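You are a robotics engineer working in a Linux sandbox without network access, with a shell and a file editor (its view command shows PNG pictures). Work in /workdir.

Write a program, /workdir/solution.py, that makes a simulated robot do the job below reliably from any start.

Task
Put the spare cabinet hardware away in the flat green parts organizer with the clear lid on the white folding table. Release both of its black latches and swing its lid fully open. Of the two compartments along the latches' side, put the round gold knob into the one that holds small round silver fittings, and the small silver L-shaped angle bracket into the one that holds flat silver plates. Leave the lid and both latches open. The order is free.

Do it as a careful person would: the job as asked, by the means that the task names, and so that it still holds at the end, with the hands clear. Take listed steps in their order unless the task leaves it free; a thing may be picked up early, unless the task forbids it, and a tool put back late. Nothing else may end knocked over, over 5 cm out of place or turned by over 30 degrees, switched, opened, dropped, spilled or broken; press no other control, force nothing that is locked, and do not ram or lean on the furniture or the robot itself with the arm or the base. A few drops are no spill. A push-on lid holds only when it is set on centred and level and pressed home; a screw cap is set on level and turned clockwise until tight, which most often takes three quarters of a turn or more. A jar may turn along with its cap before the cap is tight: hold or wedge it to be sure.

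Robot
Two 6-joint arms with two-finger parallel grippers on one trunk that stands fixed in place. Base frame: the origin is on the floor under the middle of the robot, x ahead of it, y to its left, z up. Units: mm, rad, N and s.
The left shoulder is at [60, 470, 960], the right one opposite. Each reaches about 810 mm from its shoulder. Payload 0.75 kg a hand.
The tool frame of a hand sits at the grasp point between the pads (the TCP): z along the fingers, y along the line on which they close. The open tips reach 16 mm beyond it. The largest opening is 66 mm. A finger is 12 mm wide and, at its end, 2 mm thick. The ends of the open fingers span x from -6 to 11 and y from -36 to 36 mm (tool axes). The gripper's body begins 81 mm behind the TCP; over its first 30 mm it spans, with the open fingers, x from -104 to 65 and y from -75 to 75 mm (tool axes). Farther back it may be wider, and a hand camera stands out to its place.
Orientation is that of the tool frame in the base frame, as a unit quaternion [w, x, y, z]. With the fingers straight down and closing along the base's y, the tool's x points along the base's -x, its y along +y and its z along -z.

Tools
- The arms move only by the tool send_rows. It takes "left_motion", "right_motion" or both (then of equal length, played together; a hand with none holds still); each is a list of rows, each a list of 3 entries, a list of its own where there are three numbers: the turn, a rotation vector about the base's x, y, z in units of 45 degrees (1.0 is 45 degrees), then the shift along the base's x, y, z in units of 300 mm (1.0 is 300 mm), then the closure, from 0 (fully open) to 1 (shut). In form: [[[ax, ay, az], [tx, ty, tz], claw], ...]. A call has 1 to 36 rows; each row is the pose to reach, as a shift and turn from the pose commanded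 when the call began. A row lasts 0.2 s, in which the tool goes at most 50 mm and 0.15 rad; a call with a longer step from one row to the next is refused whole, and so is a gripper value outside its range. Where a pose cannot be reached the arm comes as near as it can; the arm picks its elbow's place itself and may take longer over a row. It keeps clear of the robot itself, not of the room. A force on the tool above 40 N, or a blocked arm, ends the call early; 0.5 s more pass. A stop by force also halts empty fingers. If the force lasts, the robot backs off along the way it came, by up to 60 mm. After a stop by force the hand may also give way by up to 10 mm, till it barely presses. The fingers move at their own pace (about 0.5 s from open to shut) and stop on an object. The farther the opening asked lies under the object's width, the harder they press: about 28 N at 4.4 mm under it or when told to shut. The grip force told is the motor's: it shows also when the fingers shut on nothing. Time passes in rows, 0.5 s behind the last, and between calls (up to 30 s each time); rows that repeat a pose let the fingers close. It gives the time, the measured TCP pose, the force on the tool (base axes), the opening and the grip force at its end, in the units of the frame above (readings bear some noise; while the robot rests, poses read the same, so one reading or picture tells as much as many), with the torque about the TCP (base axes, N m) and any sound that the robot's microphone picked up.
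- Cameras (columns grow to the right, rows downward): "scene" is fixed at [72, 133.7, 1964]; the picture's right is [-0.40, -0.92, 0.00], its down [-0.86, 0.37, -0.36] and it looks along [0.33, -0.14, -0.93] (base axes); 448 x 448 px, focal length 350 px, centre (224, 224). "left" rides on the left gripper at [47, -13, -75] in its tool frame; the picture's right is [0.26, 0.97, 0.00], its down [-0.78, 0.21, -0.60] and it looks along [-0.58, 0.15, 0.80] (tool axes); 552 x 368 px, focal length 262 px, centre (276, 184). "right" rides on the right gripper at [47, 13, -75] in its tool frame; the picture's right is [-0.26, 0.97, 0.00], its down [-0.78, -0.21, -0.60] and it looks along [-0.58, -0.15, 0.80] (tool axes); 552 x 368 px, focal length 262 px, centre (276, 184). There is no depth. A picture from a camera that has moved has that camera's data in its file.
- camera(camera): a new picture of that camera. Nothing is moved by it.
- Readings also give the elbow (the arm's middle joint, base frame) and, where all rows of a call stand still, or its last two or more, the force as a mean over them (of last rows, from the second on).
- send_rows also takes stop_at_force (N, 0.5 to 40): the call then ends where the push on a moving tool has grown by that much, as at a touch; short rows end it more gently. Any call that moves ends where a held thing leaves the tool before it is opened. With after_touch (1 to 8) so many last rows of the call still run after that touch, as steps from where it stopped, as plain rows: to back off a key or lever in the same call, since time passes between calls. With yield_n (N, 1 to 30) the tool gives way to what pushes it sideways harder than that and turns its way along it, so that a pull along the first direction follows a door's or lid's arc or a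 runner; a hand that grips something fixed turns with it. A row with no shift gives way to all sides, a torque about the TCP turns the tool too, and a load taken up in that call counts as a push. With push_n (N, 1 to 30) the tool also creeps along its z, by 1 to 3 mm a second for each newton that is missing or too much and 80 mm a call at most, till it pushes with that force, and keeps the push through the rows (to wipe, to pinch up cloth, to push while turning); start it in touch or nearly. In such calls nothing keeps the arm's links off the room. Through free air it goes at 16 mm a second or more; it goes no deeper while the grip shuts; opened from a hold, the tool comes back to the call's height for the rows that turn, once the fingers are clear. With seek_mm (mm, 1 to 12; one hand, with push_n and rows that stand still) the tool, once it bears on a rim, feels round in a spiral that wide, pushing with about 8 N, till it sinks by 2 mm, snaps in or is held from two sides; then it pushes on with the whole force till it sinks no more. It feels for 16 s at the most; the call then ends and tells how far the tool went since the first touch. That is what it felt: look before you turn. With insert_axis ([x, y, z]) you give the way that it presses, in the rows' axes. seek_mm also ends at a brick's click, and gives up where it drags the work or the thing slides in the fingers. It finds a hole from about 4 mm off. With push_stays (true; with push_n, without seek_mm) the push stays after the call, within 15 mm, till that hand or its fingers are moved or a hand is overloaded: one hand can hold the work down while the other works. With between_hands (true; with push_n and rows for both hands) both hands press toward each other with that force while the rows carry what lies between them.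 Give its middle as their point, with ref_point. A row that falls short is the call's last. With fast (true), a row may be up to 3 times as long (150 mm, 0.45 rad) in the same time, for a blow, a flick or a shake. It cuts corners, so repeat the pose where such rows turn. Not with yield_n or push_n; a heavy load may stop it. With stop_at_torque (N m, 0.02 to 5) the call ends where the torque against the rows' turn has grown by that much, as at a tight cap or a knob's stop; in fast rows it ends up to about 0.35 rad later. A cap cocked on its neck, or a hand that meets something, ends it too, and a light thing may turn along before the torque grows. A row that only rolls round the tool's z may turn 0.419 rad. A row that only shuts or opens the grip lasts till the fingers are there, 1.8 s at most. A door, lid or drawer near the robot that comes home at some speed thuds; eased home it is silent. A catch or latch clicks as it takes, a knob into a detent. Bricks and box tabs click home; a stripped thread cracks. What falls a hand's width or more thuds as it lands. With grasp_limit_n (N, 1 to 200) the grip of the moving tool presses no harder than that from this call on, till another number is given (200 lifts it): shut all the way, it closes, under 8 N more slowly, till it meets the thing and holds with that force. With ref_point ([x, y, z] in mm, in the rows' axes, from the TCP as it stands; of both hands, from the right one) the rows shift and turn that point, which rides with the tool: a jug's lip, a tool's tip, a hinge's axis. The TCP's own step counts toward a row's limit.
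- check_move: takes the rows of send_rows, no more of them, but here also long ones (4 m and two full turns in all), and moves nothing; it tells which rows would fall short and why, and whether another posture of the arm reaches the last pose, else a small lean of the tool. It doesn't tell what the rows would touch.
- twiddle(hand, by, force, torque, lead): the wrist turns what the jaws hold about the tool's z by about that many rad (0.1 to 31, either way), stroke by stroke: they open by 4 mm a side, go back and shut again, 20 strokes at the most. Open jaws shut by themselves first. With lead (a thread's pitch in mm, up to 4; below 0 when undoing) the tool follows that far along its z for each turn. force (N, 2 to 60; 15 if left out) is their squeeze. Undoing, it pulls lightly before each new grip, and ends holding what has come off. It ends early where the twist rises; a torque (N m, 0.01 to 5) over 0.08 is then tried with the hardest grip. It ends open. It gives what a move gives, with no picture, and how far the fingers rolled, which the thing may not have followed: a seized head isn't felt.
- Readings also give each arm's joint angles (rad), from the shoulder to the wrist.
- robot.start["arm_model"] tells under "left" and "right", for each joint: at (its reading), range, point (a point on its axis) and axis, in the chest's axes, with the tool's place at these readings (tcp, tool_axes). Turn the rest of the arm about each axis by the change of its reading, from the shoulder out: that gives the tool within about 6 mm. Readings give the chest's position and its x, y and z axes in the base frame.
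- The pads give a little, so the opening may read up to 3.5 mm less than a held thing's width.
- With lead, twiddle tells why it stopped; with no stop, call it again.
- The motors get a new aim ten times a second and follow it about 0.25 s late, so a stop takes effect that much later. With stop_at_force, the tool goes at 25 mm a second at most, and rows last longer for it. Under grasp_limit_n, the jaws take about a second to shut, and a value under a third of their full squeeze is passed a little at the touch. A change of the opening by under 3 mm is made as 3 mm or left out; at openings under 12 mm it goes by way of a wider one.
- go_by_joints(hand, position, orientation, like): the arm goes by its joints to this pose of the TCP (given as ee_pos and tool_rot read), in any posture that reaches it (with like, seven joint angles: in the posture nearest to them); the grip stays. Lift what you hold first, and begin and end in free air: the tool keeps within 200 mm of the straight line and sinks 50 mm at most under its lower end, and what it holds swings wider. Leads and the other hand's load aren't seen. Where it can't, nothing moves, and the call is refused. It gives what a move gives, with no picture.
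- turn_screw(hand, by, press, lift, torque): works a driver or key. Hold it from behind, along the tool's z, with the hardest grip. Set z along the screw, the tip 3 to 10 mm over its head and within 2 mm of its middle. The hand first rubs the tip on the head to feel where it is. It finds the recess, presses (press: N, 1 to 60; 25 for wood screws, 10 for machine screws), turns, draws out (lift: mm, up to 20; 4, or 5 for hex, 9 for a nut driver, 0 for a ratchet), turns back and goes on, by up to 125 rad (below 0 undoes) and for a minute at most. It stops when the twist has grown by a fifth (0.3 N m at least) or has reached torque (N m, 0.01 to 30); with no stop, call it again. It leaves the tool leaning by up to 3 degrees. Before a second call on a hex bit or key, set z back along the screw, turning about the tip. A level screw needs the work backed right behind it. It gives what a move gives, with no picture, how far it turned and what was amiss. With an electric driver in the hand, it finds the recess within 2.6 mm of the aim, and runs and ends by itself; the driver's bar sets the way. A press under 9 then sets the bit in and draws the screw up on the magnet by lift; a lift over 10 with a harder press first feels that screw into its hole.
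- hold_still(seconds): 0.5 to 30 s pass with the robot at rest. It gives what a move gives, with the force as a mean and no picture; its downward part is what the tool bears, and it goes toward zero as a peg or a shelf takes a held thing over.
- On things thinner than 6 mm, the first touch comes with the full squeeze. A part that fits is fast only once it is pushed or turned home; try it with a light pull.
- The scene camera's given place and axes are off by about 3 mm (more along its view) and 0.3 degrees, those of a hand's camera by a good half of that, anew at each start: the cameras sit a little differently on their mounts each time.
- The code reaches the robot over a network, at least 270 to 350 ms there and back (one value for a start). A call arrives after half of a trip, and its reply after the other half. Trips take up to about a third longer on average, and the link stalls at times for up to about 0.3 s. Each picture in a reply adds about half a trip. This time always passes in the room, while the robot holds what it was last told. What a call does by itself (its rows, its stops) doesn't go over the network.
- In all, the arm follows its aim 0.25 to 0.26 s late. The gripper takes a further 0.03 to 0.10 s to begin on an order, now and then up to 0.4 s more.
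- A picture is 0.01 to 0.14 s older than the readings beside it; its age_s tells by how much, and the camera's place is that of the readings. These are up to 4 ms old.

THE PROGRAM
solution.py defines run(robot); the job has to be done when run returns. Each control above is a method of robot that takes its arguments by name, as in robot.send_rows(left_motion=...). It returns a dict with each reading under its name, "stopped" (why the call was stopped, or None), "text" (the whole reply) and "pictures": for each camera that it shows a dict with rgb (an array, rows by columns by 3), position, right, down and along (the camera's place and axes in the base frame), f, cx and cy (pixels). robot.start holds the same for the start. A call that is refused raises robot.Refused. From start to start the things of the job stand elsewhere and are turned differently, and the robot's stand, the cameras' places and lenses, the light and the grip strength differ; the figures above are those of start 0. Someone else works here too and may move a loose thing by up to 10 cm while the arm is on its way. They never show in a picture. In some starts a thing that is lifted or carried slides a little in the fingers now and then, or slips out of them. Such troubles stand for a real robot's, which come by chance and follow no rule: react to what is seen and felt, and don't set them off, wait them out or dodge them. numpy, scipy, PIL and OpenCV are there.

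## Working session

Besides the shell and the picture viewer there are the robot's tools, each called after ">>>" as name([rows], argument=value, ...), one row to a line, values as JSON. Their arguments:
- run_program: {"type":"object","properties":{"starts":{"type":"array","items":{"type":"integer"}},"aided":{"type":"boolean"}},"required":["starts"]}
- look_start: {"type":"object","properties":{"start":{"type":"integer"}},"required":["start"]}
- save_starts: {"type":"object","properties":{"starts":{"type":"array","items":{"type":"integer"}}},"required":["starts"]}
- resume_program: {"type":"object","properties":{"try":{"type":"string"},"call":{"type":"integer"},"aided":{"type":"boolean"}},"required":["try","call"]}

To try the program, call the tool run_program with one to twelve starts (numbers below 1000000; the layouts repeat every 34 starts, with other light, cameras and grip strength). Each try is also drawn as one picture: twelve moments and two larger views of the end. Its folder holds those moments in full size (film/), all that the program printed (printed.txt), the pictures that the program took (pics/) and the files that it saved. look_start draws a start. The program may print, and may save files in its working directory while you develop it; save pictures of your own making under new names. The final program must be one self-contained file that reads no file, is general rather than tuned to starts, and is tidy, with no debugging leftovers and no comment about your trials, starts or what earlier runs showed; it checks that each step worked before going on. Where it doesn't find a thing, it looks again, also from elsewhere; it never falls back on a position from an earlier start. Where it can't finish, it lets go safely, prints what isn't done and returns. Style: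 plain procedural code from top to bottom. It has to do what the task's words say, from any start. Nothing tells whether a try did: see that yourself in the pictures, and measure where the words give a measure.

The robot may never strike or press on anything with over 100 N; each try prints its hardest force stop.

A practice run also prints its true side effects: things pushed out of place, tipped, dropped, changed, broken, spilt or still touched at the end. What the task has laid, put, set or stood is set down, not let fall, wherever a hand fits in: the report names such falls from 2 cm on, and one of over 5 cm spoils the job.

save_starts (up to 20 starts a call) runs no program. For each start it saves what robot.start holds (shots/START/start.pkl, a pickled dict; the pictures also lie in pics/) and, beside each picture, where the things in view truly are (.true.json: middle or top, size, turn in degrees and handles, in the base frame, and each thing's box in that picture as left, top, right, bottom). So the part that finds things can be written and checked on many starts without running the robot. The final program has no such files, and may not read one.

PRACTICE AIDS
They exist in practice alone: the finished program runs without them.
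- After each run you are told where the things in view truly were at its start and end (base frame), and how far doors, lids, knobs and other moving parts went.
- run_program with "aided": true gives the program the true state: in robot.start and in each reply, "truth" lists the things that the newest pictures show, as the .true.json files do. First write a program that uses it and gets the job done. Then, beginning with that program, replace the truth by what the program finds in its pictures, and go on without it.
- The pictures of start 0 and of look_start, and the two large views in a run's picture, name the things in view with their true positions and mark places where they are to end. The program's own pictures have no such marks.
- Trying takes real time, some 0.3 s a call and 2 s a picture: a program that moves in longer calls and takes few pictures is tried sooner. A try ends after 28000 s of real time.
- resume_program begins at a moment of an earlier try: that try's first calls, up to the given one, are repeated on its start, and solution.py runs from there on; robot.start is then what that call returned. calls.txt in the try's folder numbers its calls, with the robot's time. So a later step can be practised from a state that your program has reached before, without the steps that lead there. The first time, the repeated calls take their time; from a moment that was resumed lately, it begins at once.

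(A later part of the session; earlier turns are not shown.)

```bash
cd /workdir; ls; cat mk; wc -l src/*.py; cat dev/e22.py; ./mk e22
```

```text
dev
mk
pics
runs
shots
solution.py
src
start0
#!/bin/bash
cd /workdir; cat src/[0-9]*.py src/x_aid.py dev/$1.py > solution.py; python -c "import ast;ast.parse(open('/workdir/solution.py').read())"
  355 src/1_core.py
  305 src/2_see.py
  139 src/3_plan.py
   41 src/4_act.py
  143 src/5_look.py
  139 src/6_latch.py
  173 src/7_lid.py
  251 src/8_carry.py
  334 src/9a_room.py
  164 src/9b_main.py
   68 src/x_aid.py
   56 src/x_off.py
 2168 total

def dev_start(robot):
    if 'truth' in robot.start: now.true0=true_org(robot.start)
    pickle.dump(robot.start,open('start.pkl','wb'))
    class Wrap:
        def __getattr__(s,k): return getattr(robot,k)
        def camera(s,**k): now.last_pic=robot.camera(**k); return now.last_pic
    now.robot=Wrap(); now.last_pic=robot.start
def dev_end():
    spy('scene'); say('cpu %.0f t %.0f'%(time.process_time(),now.reading['t']))
_run=run
def run(robot):
    try: _run(robot)
    except Exception:
        import traceback; say(traceback.format_exc())
```

```bash
cd /workdir; cat src/1_core.py src/2_see.py
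```

```text
"""Open the parts organizer and put the knob and the angle bracket away in it.

Lengths are in mm. The organizer's frame has its origin on the floor under the
middle of the shut lid, u pointing out of the latches' side, and v = Z x u.
"""
from contextlib import suppress
from types import SimpleNamespace

import cv2
import numpy as np
from scipy.sparse.csgraph import dijkstra
from scipy.spatial.transform import Rotation

X, Y, Z = np.eye(3)
HANDS = ("left", "right")
OTHER = {"left": "right", "right": "left"}
TABLE = 880.0
now = SimpleNamespace()


class Trouble(Exception):
    """A step could not be done."""


# ---------------------------------------------------------------- geometry

def unit(v):
    v = np.asarray(v, float)
    return v / np.linalg.norm(v, axis=-1, keepdims=True)


def norm(v):
    return np.linalg.norm(v, axis=-1)


def turn(axis, angle):
    """Rotation matrices about unit axes; both arguments broadcast."""
    vec = np.asarray(axis, float) * np.asarray(angle, float)[..., None]
    return Rotation.from_rotvec(vec.reshape(-1, 3)).as_matrix().reshape(vec.shape + (3,))


def rotvec(R):
    return Rotation.from_matrix(R.reshape(-1, 3, 3)).as_rotvec().reshape(R.shape[:-1])


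def apply(R, v):
    return np.einsum("...ij,...j->...i", R, v)


def inverse(R):
    return np.swapaxes(R, -1, -2)


def grid(*values):
    """Every combination of the values, as one flat array for each argument."""
    return [g.ravel() for g in np.meshgrid(*values, indexing="ij")]


def attitudes(most, step, rolls):
    """Tool orientations that lean up to `most` degrees from straight down."""
    found = []
    for tilt in np.radians(np.arange(0, most + 1, step)):
        count = max(1, int(2 * np.pi * np.sin(tilt) / np.radians(step)))
        heading, roll = grid(np.arange(count) * 2 * np.pi / count, np.arange(rolls) * 2 * np.pi / rolls)
        found.append(turn(apply(turn(Z, heading), X), tilt) @ turn(Z, roll) @ turn(Y, np.pi))
    return np.concatenate(found)


def tool_axes(heading, tilt):
    """Tool orientations whose fingers close along a level heading and lean about it."""
    way = apply(turn(Z, heading), X)
    return turn(way, tilt) @ np.stack([np.cross(way, -Z), way, 0 * way - Z], -1)


def tilt_of(R):
    return np.degrees(np.arccos(np.clip(-R[..., 2, 2], -1, 1)))


def box(origin, axes, low, high, rounding=0):
    low, high = np.array(low, float), np.array(high, float)
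    return origin + axes @ (low + high) / 2, axes, (high - low) / 2, rounding


def grown(boxes, margin):
    return [(centre, axes, half + margin, rounding + margin) for centre, axes, half, rounding in boxes]


def box_gap(points, boxes):
    """Signed distance from the points to the nearest box."""
    gap = np.full(points.shape[:-1], 1e3)
    for centre, axes, half, rounding in boxes:
        out = np.abs((points - centre) @ axes) - half + rounding
        gap = np.minimum(gap, norm(np.maximum(out, 0)) + np.minimum(out.max(-1), 0) - rounding)
    return gap


# ---------------------------------------------------------------- the arms

SHOULDER = {"left": np.array([60.0, 470, 960]), "right": np.array([60.0, -470, 960])}
JOINT_SIGN = {"left": np.array([-1, 1, 1, -1, 1, -1]), "right": np.ones(6)}
JOINT_LOW = np.array([-2.9, -1.7, 0.42, -2.9, 0.2, -2.95])
JOINT_HIGH = np.array([2.9, 1.17, 2.9, 2.9, 2.15, 2.95])
JOINT_SLACK = np.array([0.1, 0.03, 0.17, 0.1, 0.06, 0.1])
PARKED = {"left": np.array([0.5, -0.5, 1.6, 0, 1.9, 0]), "right": np.array([-0.5, -0.5, 1.6, 0, 1.9, 0])}
UPPER_ARM, CRANK, FOREARM, HAND = np.hypot(300, 60), np.arctan2(60, 300), 300.0, 200.0
# A joint comes to rest SAG beyond its command, less PLAY in the way it last moved.
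SAG = np.array([2, 13, 9, -4, -2, 3]) * 1e-3
PLAY = np.array([4, 18, 15, 4, 8, 6]) * 1e-3
# Spheres (x, y, z, radius) that fill one shut finger, and the rest of the hand.
FINGER = np.array([
    [2.5, 1, 11, 4], [-1, 3, 1, 5], [6, 3, 1, 5], [-3, 5, -10, 6.5], [8, 5, -10, 6.5],
    [-5, 7.5, -20, 8], [11, 7.5, -20, 8], [-6, 10, -33, 11], [14, 10, -33, 11],
    [-6, 12.5, -48, 13], [17, 12.5, -48, 13], [-1, 13, -68, 13], [13, 13, -68, 13]])
PALM = np.array(
    [[x, y, -89, 13] for x in (-9, 22) for y in range(-64, 65, 16)]
    + [[x, y, -122, 24] for x in (-88, -66, -42) for y in (-6, 6)]
    + [[-4, -12, -118, 28], [-4, 12, -118, 28], [35, 0, -100, 20], [48, 13, -76, 20],
       [0, 0, -155, 36], [0, 0, -180, 36], [0, 0, -205, 38]], float)
FINGERS = 2 * len(FINGER)
TIP = np.array([2.5, 0, 15])


def forward(hand, q):
    """Tool position, tool orientation and elbow, as the motors tell them."""
    q = np.asarray(q, float)
    waist = turn(Z, q[..., 0])
    elbow = SHOULDER[hand] + UPPER_ARM * (waist @ turn(Y, q[..., 1] + CRANK))[..., 2]
    fore = waist @ turn(Y, q[..., 1] + q[..., 2] - np.pi / 2)
    R = fore @ turn(X, q[..., 3]) @ turn(Y, q[..., 4]) @ turn(X, q[..., 5]) @ turn(Y, np.pi / 2)
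    return elbow + FOREARM * fore[..., 0] + HAND * R[..., 2], R, elbow


def true_pose(hand, q):
    """Tool pose corrected by what the hand's camera has shown of the arm's error."""
    p, R, _ = forward(hand, q + now.bias[hand])
    return p + now.offset[hand], R


def solve(hand, p, R, slack=0.0):
    """Joint angles that put the tool at true poses; NaN where there are none.

    Plans keep away from the joints' ends, so that there is slack for corrections.
    """
    w = p - now.offset[hand] - HAND * R[..., 2] - SHOULDER[hand]
    cosine = (norm(w) ** 2 - UPPER_ARM ** 2 - FOREARM ** 2) / (2 * UPPER_ARM * FOREARM)
    bend = np.arccos(np.clip(cosine, -1, 1))
    waist = np.arctan2(w[..., 1], w[..., 0])
    lift = (np.arctan2(norm(w[..., :2]), w[..., 2])
            - np.arctan2(FOREARM * np.sin(bend), UPPER_ARM + FOREARM * np.cos(bend)))
    M = inverse(turn(Z, waist) @ turn(Y, lift + bend - np.pi / 2)) @ R @ turn(Y, -np.pi / 2)
    q = np.stack([waist, lift - CRANK, bend + CRANK, np.arctan2(M[..., 1, 0], -M[..., 2, 0]),
                  np.arccos(np.clip(M[..., 0, 0], -1, 1)), np.arctan2(M[..., 0, 1], M[..., 0, 2])], -1)
    q -= now.bias[hand]
    return np.where(within_limits(q, slack)[..., None], q, np.nan)


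def within_limits(q, slack=0.0):
    return np.all((q > JOINT_LOW - slack * JOINT_SLACK) & (q < JOINT_HIGH + slack * JOINT_SLACK), -1)


def continuous(q):
    """Whether paths of joint angles (..., step, joint) are complete and have no jumps."""
    return np.all(np.abs(np.diff(q, axis=-2)) < 0.9, (-1, -2))


def joints(hand):
    return np.delete(np.array(now.reading[hand + "_joint angles"]), 2) * JOINT_SIGN[hand]


def pose(hand):
    return true_pose(hand, joints(hand))


def width(hand):
    return now.reading[hand + "_width"]


def hand_spheres(hand, opening):
    finger = FINGER + [0, opening / 2, 0, 0]
    palm = PALM * [1, 1 if hand == "right" else -1, 1, 1]
    load = [[0, 0, 14, 24]] if now.loaded[hand] else np.zeros((0, 4))
    return np.concatenate([finger, finger * [1, -1, 1, 1], palm, load])


def body(hand, q, opening):
    """Centres and radii of spheres that fill the hand and the arm."""
    p, R = true_pose(hand, q)
    elbow, wrist = forward(hand, q)[2][..., None, :], (p - HAND * R[..., 2])[..., None, :]
    own, along = hand_spheres(hand, opening), np.linspace(0, 1, 8)[1:, None]
    centres = [p[..., None, :] + own[:, :3] @ inverse(R), wrist + along * (elbow - wrist),
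               elbow + along[:5] * (SHOULDER[hand] - elbow)]
    return np.concatenate(centres, -2), np.concatenate([own[:, 3], np.full(12, 36.0)])


def room_gap(hand, q, opening, boxes, first=0):
    """Clearance between boxes and the arm, from its sphere number `first` on."""
    centres, radii = body(hand, q, opening)
    return (box_gap(centres[..., first:, :], boxes) - radii[first:]).min(-1)


def arm_gap(hand, q, opening, other):
    """Clearance between the arm and the spheres of the other one."""
    centres, radii = body(hand, q, opening)
    square = (centres ** 2).sum(-1)[..., None] + (other[0] ** 2).sum(-1) - 2 * centres @ other[0].T
    return (np.sqrt(np.maximum(square, 0)) - radii[:, None] - other[1]).min((-1, -2))


def other_arm(hand):
    return body(OTHER[hand], joints(OTHER[hand]), width(OTHER[hand]))


# ---------------------------------------------------------------- moving

def send(hand, path, claw=None, **options):
    """Command the joint angles of `path`, in as many rows as they need."""
    claw = now.claw[hand] if claw is None else claw
    now.claw[hand] = claw
    steps, last = [], now.aim[hand]
    for q in path:
        p, R, _ = forward(hand, np.linspace(last, q, 9))
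        size = max(norm(np.diff(p, axis=0)).max() / 46, norm(rotvec(R[1:] @ inverse(R[:-1]))).max() / 0.14)
        steps += list(np.linspace(last, q, int(8 * size) + 2)[1:])
        last = q
    for i in range(0, len(steps), 36):
        p0, R0, _ = forward(hand, now.aim[hand])
        p, R, _ = forward(hand, steps[i:i + 36])
        rows = [[(a / (np.pi / 4)).tolist(), (b / 300).tolist(), float(claw)]
                for a, b in zip(rotvec(R @ R0.T), p - p0)]
        now.reading = now.robot.send_rows(**{hand + "_motion": rows}, **options)
        now.aim[hand] = steps[i:i + 36][-1]
        if now.reading["stopped"]:
            now.aim[hand], now.adrift[hand] = joints(hand) - SAG, True
            if "left the tool" in now.reading["stopped"]:
                now.loaded[hand] = None
            return False
    return True


def nudge(hand, shift=0 * Z, spin=0 * Z, rows=1, claw=None, **options):
    """Shift and turn the command, wherever a push has left it, and move the fingers along with it."""
    count = max(rows, int(max(norm(shift) / 40, norm(spin) / 0.12)) + 1)
    claws = np.linspace(now.claw[hand], now.claw[hand] if claw is None else claw, count + 1)
    motion = [[(k / count * spin / (np.pi / 4)).tolist(), (k / count * shift / 300).tolist(), float(claws[k])]
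              for k in range(1, count + 1)]
    now.reading = now.robot.send_rows(**{hand + "_motion": motion}, **options)
    now.claw[hand], now.adrift[hand] = claws[-1], True
    return not now.reading["stopped"]


def grip(hand, opening, **options):
    """Move the fingers alone."""
    send(hand, [now.aim[hand]] * 3, 1 - opening / 66, **options)


def pressing(force):
    """Options that keep the tool pushing down."""
    return dict(push_n=force, push_stays=True, insert_axis=[0, 0, -1])


def follow(hand, path, claw=None, **options):
    """Move through those joint angles of a path that exist, leading each joint by its play."""
    last = joints(hand)
    lead, led = now.aim[hand] - last, []
    for q in path[np.isfinite(path[:, 0])]:
        moves = np.abs(q - last) > 0.002
        lead = np.where(moves, np.sign(q - last) * PLAY - SAG, lead)
        last = np.where(moves, q, last)
        led.append(q + lead)
    return send(hand, led, claw, **options)


def settle(hand, q, tolerance=1.5):
    """Take out what is left between the joints and their goal."""
    for _ in range(2):
        if norm(forward(hand, q)[0] - forward(hand, joints(hand))[0]) < tolerance:
            break
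        error, lead = q - joints(hand), now.aim[hand] - joints(hand) + SAG
        taut = np.sign(error) * lead > 0.4 * PLAY
        step = np.where(taut, error, error + np.sign(error) * 0.8 * PLAY - lead)
        send(hand, [now.aim[hand] + np.where(np.abs(error) < 0.0015, 0, step)])


def anchor(hand):
    """In free air, make the command known again after a stop or a push has shifted it."""
    if now.adrift[hand]:
        q = np.clip(joints(hand) - SAG, JOINT_LOW, JOINT_HIGH)
        p, R, _ = forward(hand, q)
        now.reading = now.robot.go_by_joints(
            hand=hand, position=p.tolist(), orientation=np.roll(Rotation.from_matrix(R).as_quat(), 1).tolist(),
            like=np.insert(q * JOINT_SIGN[hand], 2, 0).tolist())
        now.aim[hand], now.adrift[hand] = q, False


def straight(hand, p, R=None, step=25.0):
    """Joint angles along a straight line from where the tool is, as far as they exist."""
    p0, R0 = pose(hand)
    vec = np.zeros(3) if R is None else rotvec(R @ R0.T)
    count = int(max(norm(p - p0) / step, norm(vec) / 0.1)) + 1
    share = np.linspace(0, 1, count + 1)[1:]
    path = solve(hand, p0 + share[:, None] * (p - p0), turn(vec, share) @ R0, 1)
    return path[np.isfinite(path[:, 0])]


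def path_gap(hand, a, b, opening, boxes, count):
    """Least clearance on straight moves of the joints from a to b."""
    q = np.moveaxis(np.linspace(*np.broadcast_arrays(a, b), count), 0, -2)
    return np.minimum(room_gap(hand, q, opening, boxes), arm_gap(hand, q, opening, other_arm(hand)) - 15).min(-1)


def path_cost(hand, a, b):
    q = np.moveaxis(np.linspace(*np.broadcast_arrays(a, b), 6), 0, -2)
    p, R = true_pose(hand, q)
    risk = bool(now.loaded[hand]) * (np.maximum(p[..., 2] - 1020, 0) / 40 + np.maximum(now.edge - p[..., 0], 0) / 10)
    return (norm(np.diff(p, axis=-2)) * (1 + risk[..., 1:])).sum(-1) + 120 * norm(b - a)


def shortest_way(hand, nodes, neighbours, opening, boxes):
    """The cheapest clear way from the first of some postures to the second over the others, or None."""
    need = np.minimum(path_gap(hand, nodes, nodes, opening, boxes, 1) - 4, 22)
    apart = norm((nodes[:, None] - nodes) * [3, 3, 2, 1, 1, 0.5])
    near = np.argsort(np.argsort(apart)) <= neighbours
    near[:2] = True
    i, j = np.nonzero(np.triu(near | near.T, 1))
    cost, clear = np.zeros(near.shape), np.zeros(near.shape, bool)
    cost[i, j] = path_cost(hand, nodes[i], nodes[j]) + 20 + 15 * (44 - need[i] - need[j])
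    while True:
        following, way = dijkstra(cost, False, 1, True)[1], [0]
        if following[0] < 0:
            return None
        while way[-1] != 1:
            way.append(following[way[-1]])
        legs = np.sort([way[:-1], way[1:]], 0)
        for a, b in legs.T[~clear[tuple(legs)]]:
            gap = path_gap(hand, nodes[a], nodes[b], opening, boxes, int(12 * apart[a, b]) + 4)
            clear[a, b] = gap > min(need[a], need[b])
            cost[a, b] *= clear[a, b]
        if clear[tuple(legs)].all():
            return nodes[way]


def route(hand, goal, opening, boxes):
    """Joint angles of a short way to the goal that keeps clear of the boxes and the other arm."""
    if not np.isfinite(goal).all():
        raise Trouble(f"the {hand} arm can't reach its goal")
    ends, random = np.array([joints(hand), goal]), np.random.default_rng(0)
    for count, spread, least in ((0, 0, 26), (250, 0.9, 26), (350, 1.8, 26), (500, 2.5, 26), (500, 1.5, 16), (700, 3, 16)):
        via = ends[0] + np.clip(random.uniform(-0.3, 1.3, (4 * count + 1, 1)), 0, 1) * (ends[1] - ends[0])
        via += random.normal(size=via.shape) * random.uniform(0, spread, (len(via), 1)) * [.3, .4, .4, .3, .4, .3]
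        via = np.vstack([PARKED[hand], via[within_limits(via)]])
        via = via[path_gap(hand, via, via, opening, boxes, 1) > least][:count]
        way = shortest_way(hand, np.vstack([ends, via]), 8, opening, boxes)
        if way is not None:
            return shortest_way(hand, np.vstack([ends, way[1:-1]]), len(way), opening, boxes)
< truncated lines 354-387 >
...* 2 - along ** 2 < (radii + 10) ** 2) & (along > 0), -1)
    view.clear = cv2.resize(clear.astype(np.float32), view.size.tolist())
    on_table = clear & np.all(np.abs(on_level(view, pixels, TABLE)[..., :2] - [480, 0]) < [200, 500], -1)
    colours = sample(logs, pixels[on_table if on_table.sum() > 200 else clear])
    level, unclipped = np.percentile(colours.mean(-1), 85), colours[colours.max(-1) < np.log(270)]
    white = np.median(unclipped[unclipped.mean(-1) >= min(level - 0.17, np.percentile(unclipped.mean(-1), 95))], 0)
    logs -= white - white.mean() + level
    logs[picture["rgb"].min(-1) > 249] = 0
    view.light, view.warm = logs.mean(-1), logs[..., 0] - logs[..., 2]
    view.green = logs[..., 1] - (logs[..., 0] + logs[..., 2]) / 2
    return view


def look(camera):
    return view_of(camera, now.robot.camera(camera=camera)["pictures"][camera])


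def project(view, points):
    local = (points - view.eye) @ view.axes
    return view.centre + view.f * local[..., :2] / np.maximum(local[..., 2:], 1)


def rays(view, pixels):
    flat = (np.asarray(pixels, float) - view.centre) / view.f
    return unit(np.concatenate([flat, np.ones_like(flat[..., :1])], -1) @ view.axes.T)


def on_level(view, pixels, z):
    ray = rays(view, pixels)
    return view.eye + ray * (z - view.eye[2]) / np.minimum(ray[..., 2:], -1e-3)


def sample(image, pixels):
    flat = np.clip(pixels.reshape(-1, 2), -5, 5000).astype(np.float32)
    padded = np.resize(flat, (len(flat) // 1000 + 1, 1000, 2))
    values = cv2.remap(image, padded, None, cv2.INTER_LINEAR, borderMode=cv2.BORDER_REPLICATE)
    return values.reshape((-1,) + image.shape[2:])[:len(flat)].reshape(pixels.shape[:-1] + image.shape[2:])


def in_sight(view, points):
    """Whether points are in the picture and not behind an arm."""
    pixels = project(view, points)
    return np.all((pixels > 2) & (pixels < view.size - 3), -1) & (sample(view.clear, pixels) > 0.5)


def ray_depths(view, pixels, boxes):
    """How far the pixels' rays go to each of the boxes; inf where they miss."""
    ray, depths = rays(view, pixels), []
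    for centre, axes, half, _ in boxes:
        ends = (np.array([-half, half])[:, None] - (view.eye - centre) @ axes) / (ray @ axes + 1e-12)
        near, far = ends.min(0).max(-1), ends.max(0).min(-1)
        depths.append(np.where((near < far) & (far > 0), near, np.inf))
    return np.stack(depths, -1)


# ---------------------------------------------------------------- finding things by colour and shape

# For light, green and warm: the tint rises from nothing to full, stays, and falls off again.
TINTS = {
    "case": [(-1.1, -0.8, -0.3, -0.15), (0.008, 0.025, 0.09, 0.14), (-0.14, -0.08, 0.06, 0.12)],
    "cup": [(-9, -8, -0.5, -0.3), (0.05, 0.1, 0.3, 0.4), (-0.25, -0.15, 0.15, 0.25)],
    "brown": [(-1.6, -1.2, -0.2, 0), (-0.16, -0.12, -0.035, -0.015), (0.1, 0.2, 0.5, 0.6)],
    "black": [(-9, -8, -0.8, -0.55), (-0.15, -0.08, 0.05, 0.1), (-0.3, -0.2, 0.1, 0.2)],
    "gold": [(-9, -8, 8, 9), (0.05, 0.1, 0.3, 0.4), (0.15, 0.4, 8, 9)],
    "steel": [(-1.2, -0.8, 8, 9), (-0.06, -0.03, 0.015, 0.03), (-0.3, -0.2, -0.06, -0.025)],
    "white": [(-0.45, -0.3, 8, 9), (-0.04, -0.025, 0.02, 0.03), (-0.07, -0.04, 0.08, 0.14)]}


def tint(view, name):
    """How much each pixel looks like the named colour, from 0 to 1."""
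    channels = view.light, cv2.GaussianBlur(view.green, (0, 0), 0.9), cv2.GaussianBlur(view.warm, (0, 0), 0.9)
    return np.prod([np.interp(c, steps, [0, 1, 1, 0]) for c, steps in zip(channels, TINTS[name])], 0).astype(np.float32)


def block(low, high):
    return np.stack(grid(*zip(low, high)), -1).astype(float)


def drum(axis, middle, radius, half):
    """Corner points of a cylinder along a coordinate axis (0, 1 or 2)."""
    angle, end = grid(np.arange(12) * np.pi / 6, [-half, half])
    return np.roll(np.stack([end, radius * np.cos(angle), radius * np.sin(angle)], -1), axis, -1) + middle


def placed(points, spot):
    """Points of a thing that stands at spot (x, y, z, yaw)."""
    return points @ turn(Z, spot[3]).T + spot[:3]


def match(view, layers, shape, spot):
    """Area in square mm that speaks for the shape at the spot, less the area that speaks against it."""
    parts = [project(view, placed(points, spot)) for _, _, points in shape]
    low = np.maximum(np.floor(np.concatenate(parts).min(0)), 0).astype(int)
    high = np.minimum(np.ceil(np.concatenate(parts).max(0)) + 1, view.size).astype(int)
    if np.any(high <= low):
        return 0.0
    labels = np.zeros((high - low)[::-1], np.uint8)
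    for k, pixels in enumerate(parts):
        cv2.fillConvexPoly(labels, cv2.convexHull(np.int32(8 * (pixels - low))), k + 1, shift=3)
    total = np.take_along_axis(layers[:, low[1]:high[1], low[0]:high[0]], labels[None], 0).sum()
    return total * (norm(placed(shape[-1][2], spot).mean(0) - view.eye) / view.f) ** 2


def locate(views, shape, allowed, turns=12, peaks=5, level=TABLE, scatter=0):
    """Best spot for a shape, and its match.

    A shape lists convex parts (tint, weight, corners), painted in this order. The first one
    is a halo in which the thing's main tint counts against it. The search starts
    at the tint's peaks, scattered round them for a thin shape.
    """
    name, extent = shape[0][0], np.ptp(shape[0][2][:, :2], axis=0).min()
    spots, fields = [], []
    starts = np.random.default_rng(0).uniform(-scatter, scatter, (turns, 2))
    for view in views:
        tints = {part[0]: tint(view, part[0]) for part in shape}
        layers = [weight * (tints[part] - (0.35 if weight > 0 else 0)) for part, weight, _ in shape]
        fields.append(np.stack([0 * view.clear] + layers) * view.clear)
        x, y = np.meshgrid(np.arange(200, 720, 4.0), np.arange(-720, 720, 4.0))
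        points = np.stack([x, y, 0 * x + level + shape[-1][2][:, 2].mean()], -1)
        seen = sample(tints[name], project(view, points)) * in_sight(view, points) * allowed(points)
        heat = cv2.GaussianBlur(seen, (0, 0), extent / 24) - 0.7 * cv2.GaussianBlur(seen, (0, 0), extent / 8)
        for _ in range(peaks):
            here = points.reshape(-1, 3)[heat.argmax()]
            spots += [[*(here[:2] + starts[k]), level, 2 * np.pi * k / turns] for k in range(turns)]
            heat[norm(points - here) < extent / 2] = -1

    def value(spot):
        if not allowed(spot[:3]):
            return -1e6
        return sum(match(view, layers, shape, spot) for view, layers in zip(views, fields))

    found = [(value(spot), spot) for spot in np.array(spots)]
    for keep, scale in ((48, 1), (16, 0.5), (8, 0.25), (4, 0.1), (2, 0.04)):
        found = sorted(found, key=lambda pair: -pair[0])[:keep]
        steps = scale * np.diag([extent / 7, extent / 7, 0, 0.3])[[0, 1, 3]]
        for step in np.tile(np.vstack([steps, -steps]), (3, 1)):
            found = [max(pair, (value(pair[1] + step), pair[1] + step), key=lambda pair: pair[0]) for pair in found]
    return max(found, key=lambda pair: pair[0])[::-1]


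ORGANIZER = [("case", -0.7, block([-185, -145, 0], [185, 145, 95])), ("case", 1, block([-158, -118, 0], [158, 118, 95]))]
DRIVER = [("brown", -0.3, block([-75, -50, 185], [75, 50, 197])), ("black", 0.5, block([-50, -37, 0], [60, 37, 40])),
          ("brown", 0.5, block([-42, -30, 45], [52, 30, 56])), ("brown", 0, block([-25, -17, 56], [30, 17, 165])),
          ("black", 1, drum(0, [-56, 0, 191], 29, 8)), ("brown", -1, drum(0, [50, 0, 191], 28, 14)),
          ("brown", 1, drum(0, [-6, 0, 191], 31, 41))]
CUP = [("cup", -0.5, block([-70, -70, 0], [70, 70, 110])),
       ("cup", 1, np.concatenate([block([-42, -42, 0], [42, 42, 0]), block([-52, -52, 110], [52, 52, 110])]))]
KNOB = [("gold", -1, drum(2, [0, 0, 14], 32, 14)), ("gold", -0.2, drum(2, [0, 0, 14], 20, 14)),
        ("gold", 1, drum(2, [0, 0, 3], 10, 3)), ("gold", 1, drum(2, [0, 0, 21], 15, 5))]
BRACKET = [("steel", -0.7, block([-32, -27, 0], [32, 27, 40])), ("steel", 1, block([-20, -15, 0], [20, 15, 2])),
           ("black", 4, drum(2, [10, -7, 2], 2.2, 0)), ("black", 4, drum(2, [10, 7, 2], 2.2, 0)),
           ("steel", 1, block([-20, -15, 0], [-18, 15, 40]))]
TIPPED = [("steel", -0.7, block([-33, -31, 0], [31, 33, 30])),
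          ("steel", 0.3, block([-21, -20, 0], [-17, 20, 30])), ("steel", 0.3, block([-20, -21, 0], [20, -17, 30])),
          ("steel", 4, block([-20, -20.5, 28], [20, -17.5, 30])), ("steel", 4, block([-20.5, -20, 28], [-17.5, 20, 30]))]


# ---------------------------------------------------------------- fitting the organizer to edges

BLACK, TAB, CASE, RIDGE = range(4)


def box_edges(shape, spacing, inset=0.0):
    """Points along the edges of a box, and the edges' directions."""
    centre, axes, half, _ = shape
    points, ways = [], []
    for k in range(2 if inset else 3):
        reach = half[k] - max(inset, min(1.5, half[k]))
        along, a, b = grid(np.linspace(-reach, reach, int(2 * reach / spacing) + 1), [-1, 1], [-1, 1])
        local = np.roll(np.stack([along, a * half[(k + 1) % 3], b * half[(k + 2) % 3]], -1), k, -1)
        points.append(centre + local @ axes.T)
        ways.append(np.tile(axes[:, k], (len(along), 1)))
    return np.concatenate(points), np.concatenate(ways)


def outline(view, parts, ridges=()):
    """Visible points on the outlines of (kind, box) parts and on ridge lines, with outward image normals."""
    found = [box_edges(shape, 7, 28) if kind == CASE else box_edges(shape, 3) for kind, shape in parts]
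    found += [(np.linspace(a, b, 36), np.tile(unit(b - a), (36, 1))) for a, b in ridges]
    kinds = np.array([kind for kind, _ in parts] + [RIDGE] * len(ridges))
    kind = np.repeat(kinds, [len(points) for points, _ in found])
    points, ways = (np.concatenate(part) for part in zip(*found))
    pixels = project(view, points)
    normal = unit(project(view, points + ways) - pixels + 1e-9)[:, ::-1] * [1, -1]
    boxes = [shape for _, shape in parts]
    seen = []
    for sign in (-1, 1):
        depths = ray_depths(view, pixels + 0.5 * sign * normal, boxes)
        seen.append(np.where(np.isfinite(depths.min(-1)), kinds[depths.argmin(-1)], -1))
    inner, outer = seen[0] == kind, seen[1] == kind
    keep = ((inner != outer) | (kind == RIDGE)) & in_sight(view, points)
    keep &= ray_depths(view, pixels, boxes).min(-1) > norm(points - view.eye) - 3
    normal[outer] *= -1
    return SimpleNamespace(points=points[keep], normal=normal[keep], kind=kind[keep])


def contrast(view, marks, pixels, blur):
    """How well the picture shows each mark's edge at pixels (..., mark, 2); about 1 for a clear one."""
    channels = {BLACK: -view.light / 0.35, TAB: view.green / 0.035, CASE: view.green / 0.025,
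                RIDGE: (view.light + 3 * view.green) / 0.12}
    value = np.zeros(pixels.shape[:-1], np.float32)
    for kind in np.unique(marks.kind):
        image, mine = cv2.GaussianBlur(channels[kind], (0, 0), blur), marks.kind == kind
        here, step = pixels[..., mine, :], (0.6 + 1.3 * blur) * marks.normal[mine]
        if kind == RIDGE:
            step = step + 2 * view.f / norm(marks.points[mine] - view.eye)[:, None] * marks.normal[mine]
        inner, outer = sample(image, here - step), sample(image, here + step)
        edge = sample(image, here) - np.maximum(inner, outer) if kind == RIDGE else inner - outer
        if kind == BLACK:
            # Before a dark background, a faint step either way counts.
            edge = np.where(np.minimum(inner, outer) > 2.15, np.maximum(edge, np.minimum(2.3 * np.abs(edge), 0.8)), edge)
        value[..., mine] = edge
    return value


def support(view, marks, points, blur=1.0):
    """Mean edge support for the marks when they lie at points (..., mark, 3)."""
    pixels = project(view, points)
    inside = np.all((pixels > 0) & (pixels < view.size - 1), -1)
    return (np.clip(contrast(view, marks, pixels, blur), -0.3, 1) * inside).sum(-1) / max(len(marks.kind), 10)


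def moved(points, pivot, motion):
    """Points turned about the pivot by motion[:3] and shifted by motion[3:]; motions may be stacked."""
    R = Rotation.from_rotvec(motion[..., :3]).as_matrix()
    return (points - pivot) @ inverse(R) + (pivot + motion[..., None, 3:])


def displaced(view, pivot, motion):
    """The view from which the model looks as it would after the motion."""
    R = Rotation.from_rotvec(motion[:3]).as_matrix()
    other = SimpleNamespace(**vars(view))
    other.eye, other.axes = pivot + R.T @ (view.eye - pivot - motion[3:]), R.T @ view.axes
    return other


def refine(view, model, pivot, motions, shares):
    """Pull the model onto the nearest edges. Returns the motions' shares and their edge support."""
    for span in (6.0, 3.5, 2.0, 2.0):
        marks = outline(displaced(view, pivot, shares @ motions), *model)
        if len(marks.kind) < 12:
            return shares, 0.0
        steps = np.arange(-span, span + 0.1, 0.25)
        start = project(view, moved(marks.points, pivot, shares @ motions))
        profile = contrast(view, marks, start + steps[:, None, None] * marks.normal, 0.9)
        best = (profile * np.exp(-0.5 * (steps[:, None] / (1.5 * span)) ** 2)).argmax(0)
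        trust = np.clip(profile.max(0), 0, 1) ** 2 * (np.abs(steps[best]) < span - 0.1)
        goal = start + steps[best, None] * marks.normal
        for _ in range(5):
            trial = shares @ motions + np.vstack([np.zeros(6), 1e-3 * motions])
            miss = ((project(view, moved(marks.points, pivot, trial)) - goal) * marks.normal).sum(-1)
            slope = (miss[1:] - miss[0]) / 1e-3
            weight = 0.3 * trust / (1 + (miss[0] / (0.3 * span)) ** 2) ** 2
            shares = shares - np.linalg.solve((slope * weight) @ slope.T + np.eye(len(shares)),
                                              (slope * weight) @ miss[0] + shares)
    return shares, support(view, marks, moved(marks.points, pivot, shares @ motions))


def align(view, model, pivot, motions):
    """Shares of some likely motions about the pivot that lay the model on the picture's edges."""
    marks, count = outline(view, *model), len(motions)
    if len(marks.kind) < 12:
        return np.zeros(count), 0.0
    every = len(marks.kind) // 150 + 1
    marks = SimpleNamespace(**{name: value[::every] for name, value in vars(marks).items()})
    random = np.random.default_rng(0)
    tries = random.normal(size=(6000, count)) * random.uniform(0.4, 1.5, (6000, 1))
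    tries = tries @ motions @ np.linalg.pinv(motions)
    for blur, jitter in ((4.0, 0.25), (2.5, 0.12), (1.5, 0)):
        value = support(view, marks, moved(marks.points, pivot, tries @ motions), blur) - 0.002 * norm(tries) ** 2
        tries = tries[np.argsort(-value)[:60]]
        if jitter:
            tries = np.concatenate([tries, np.repeat(tries, 40, 0) + jitter * random.normal(size=(2400, count))])
    return max((refine(view, model, pivot, motions, tries[k]) for k in (0, 3, 12)), key=lambda fit: fit[1])
```

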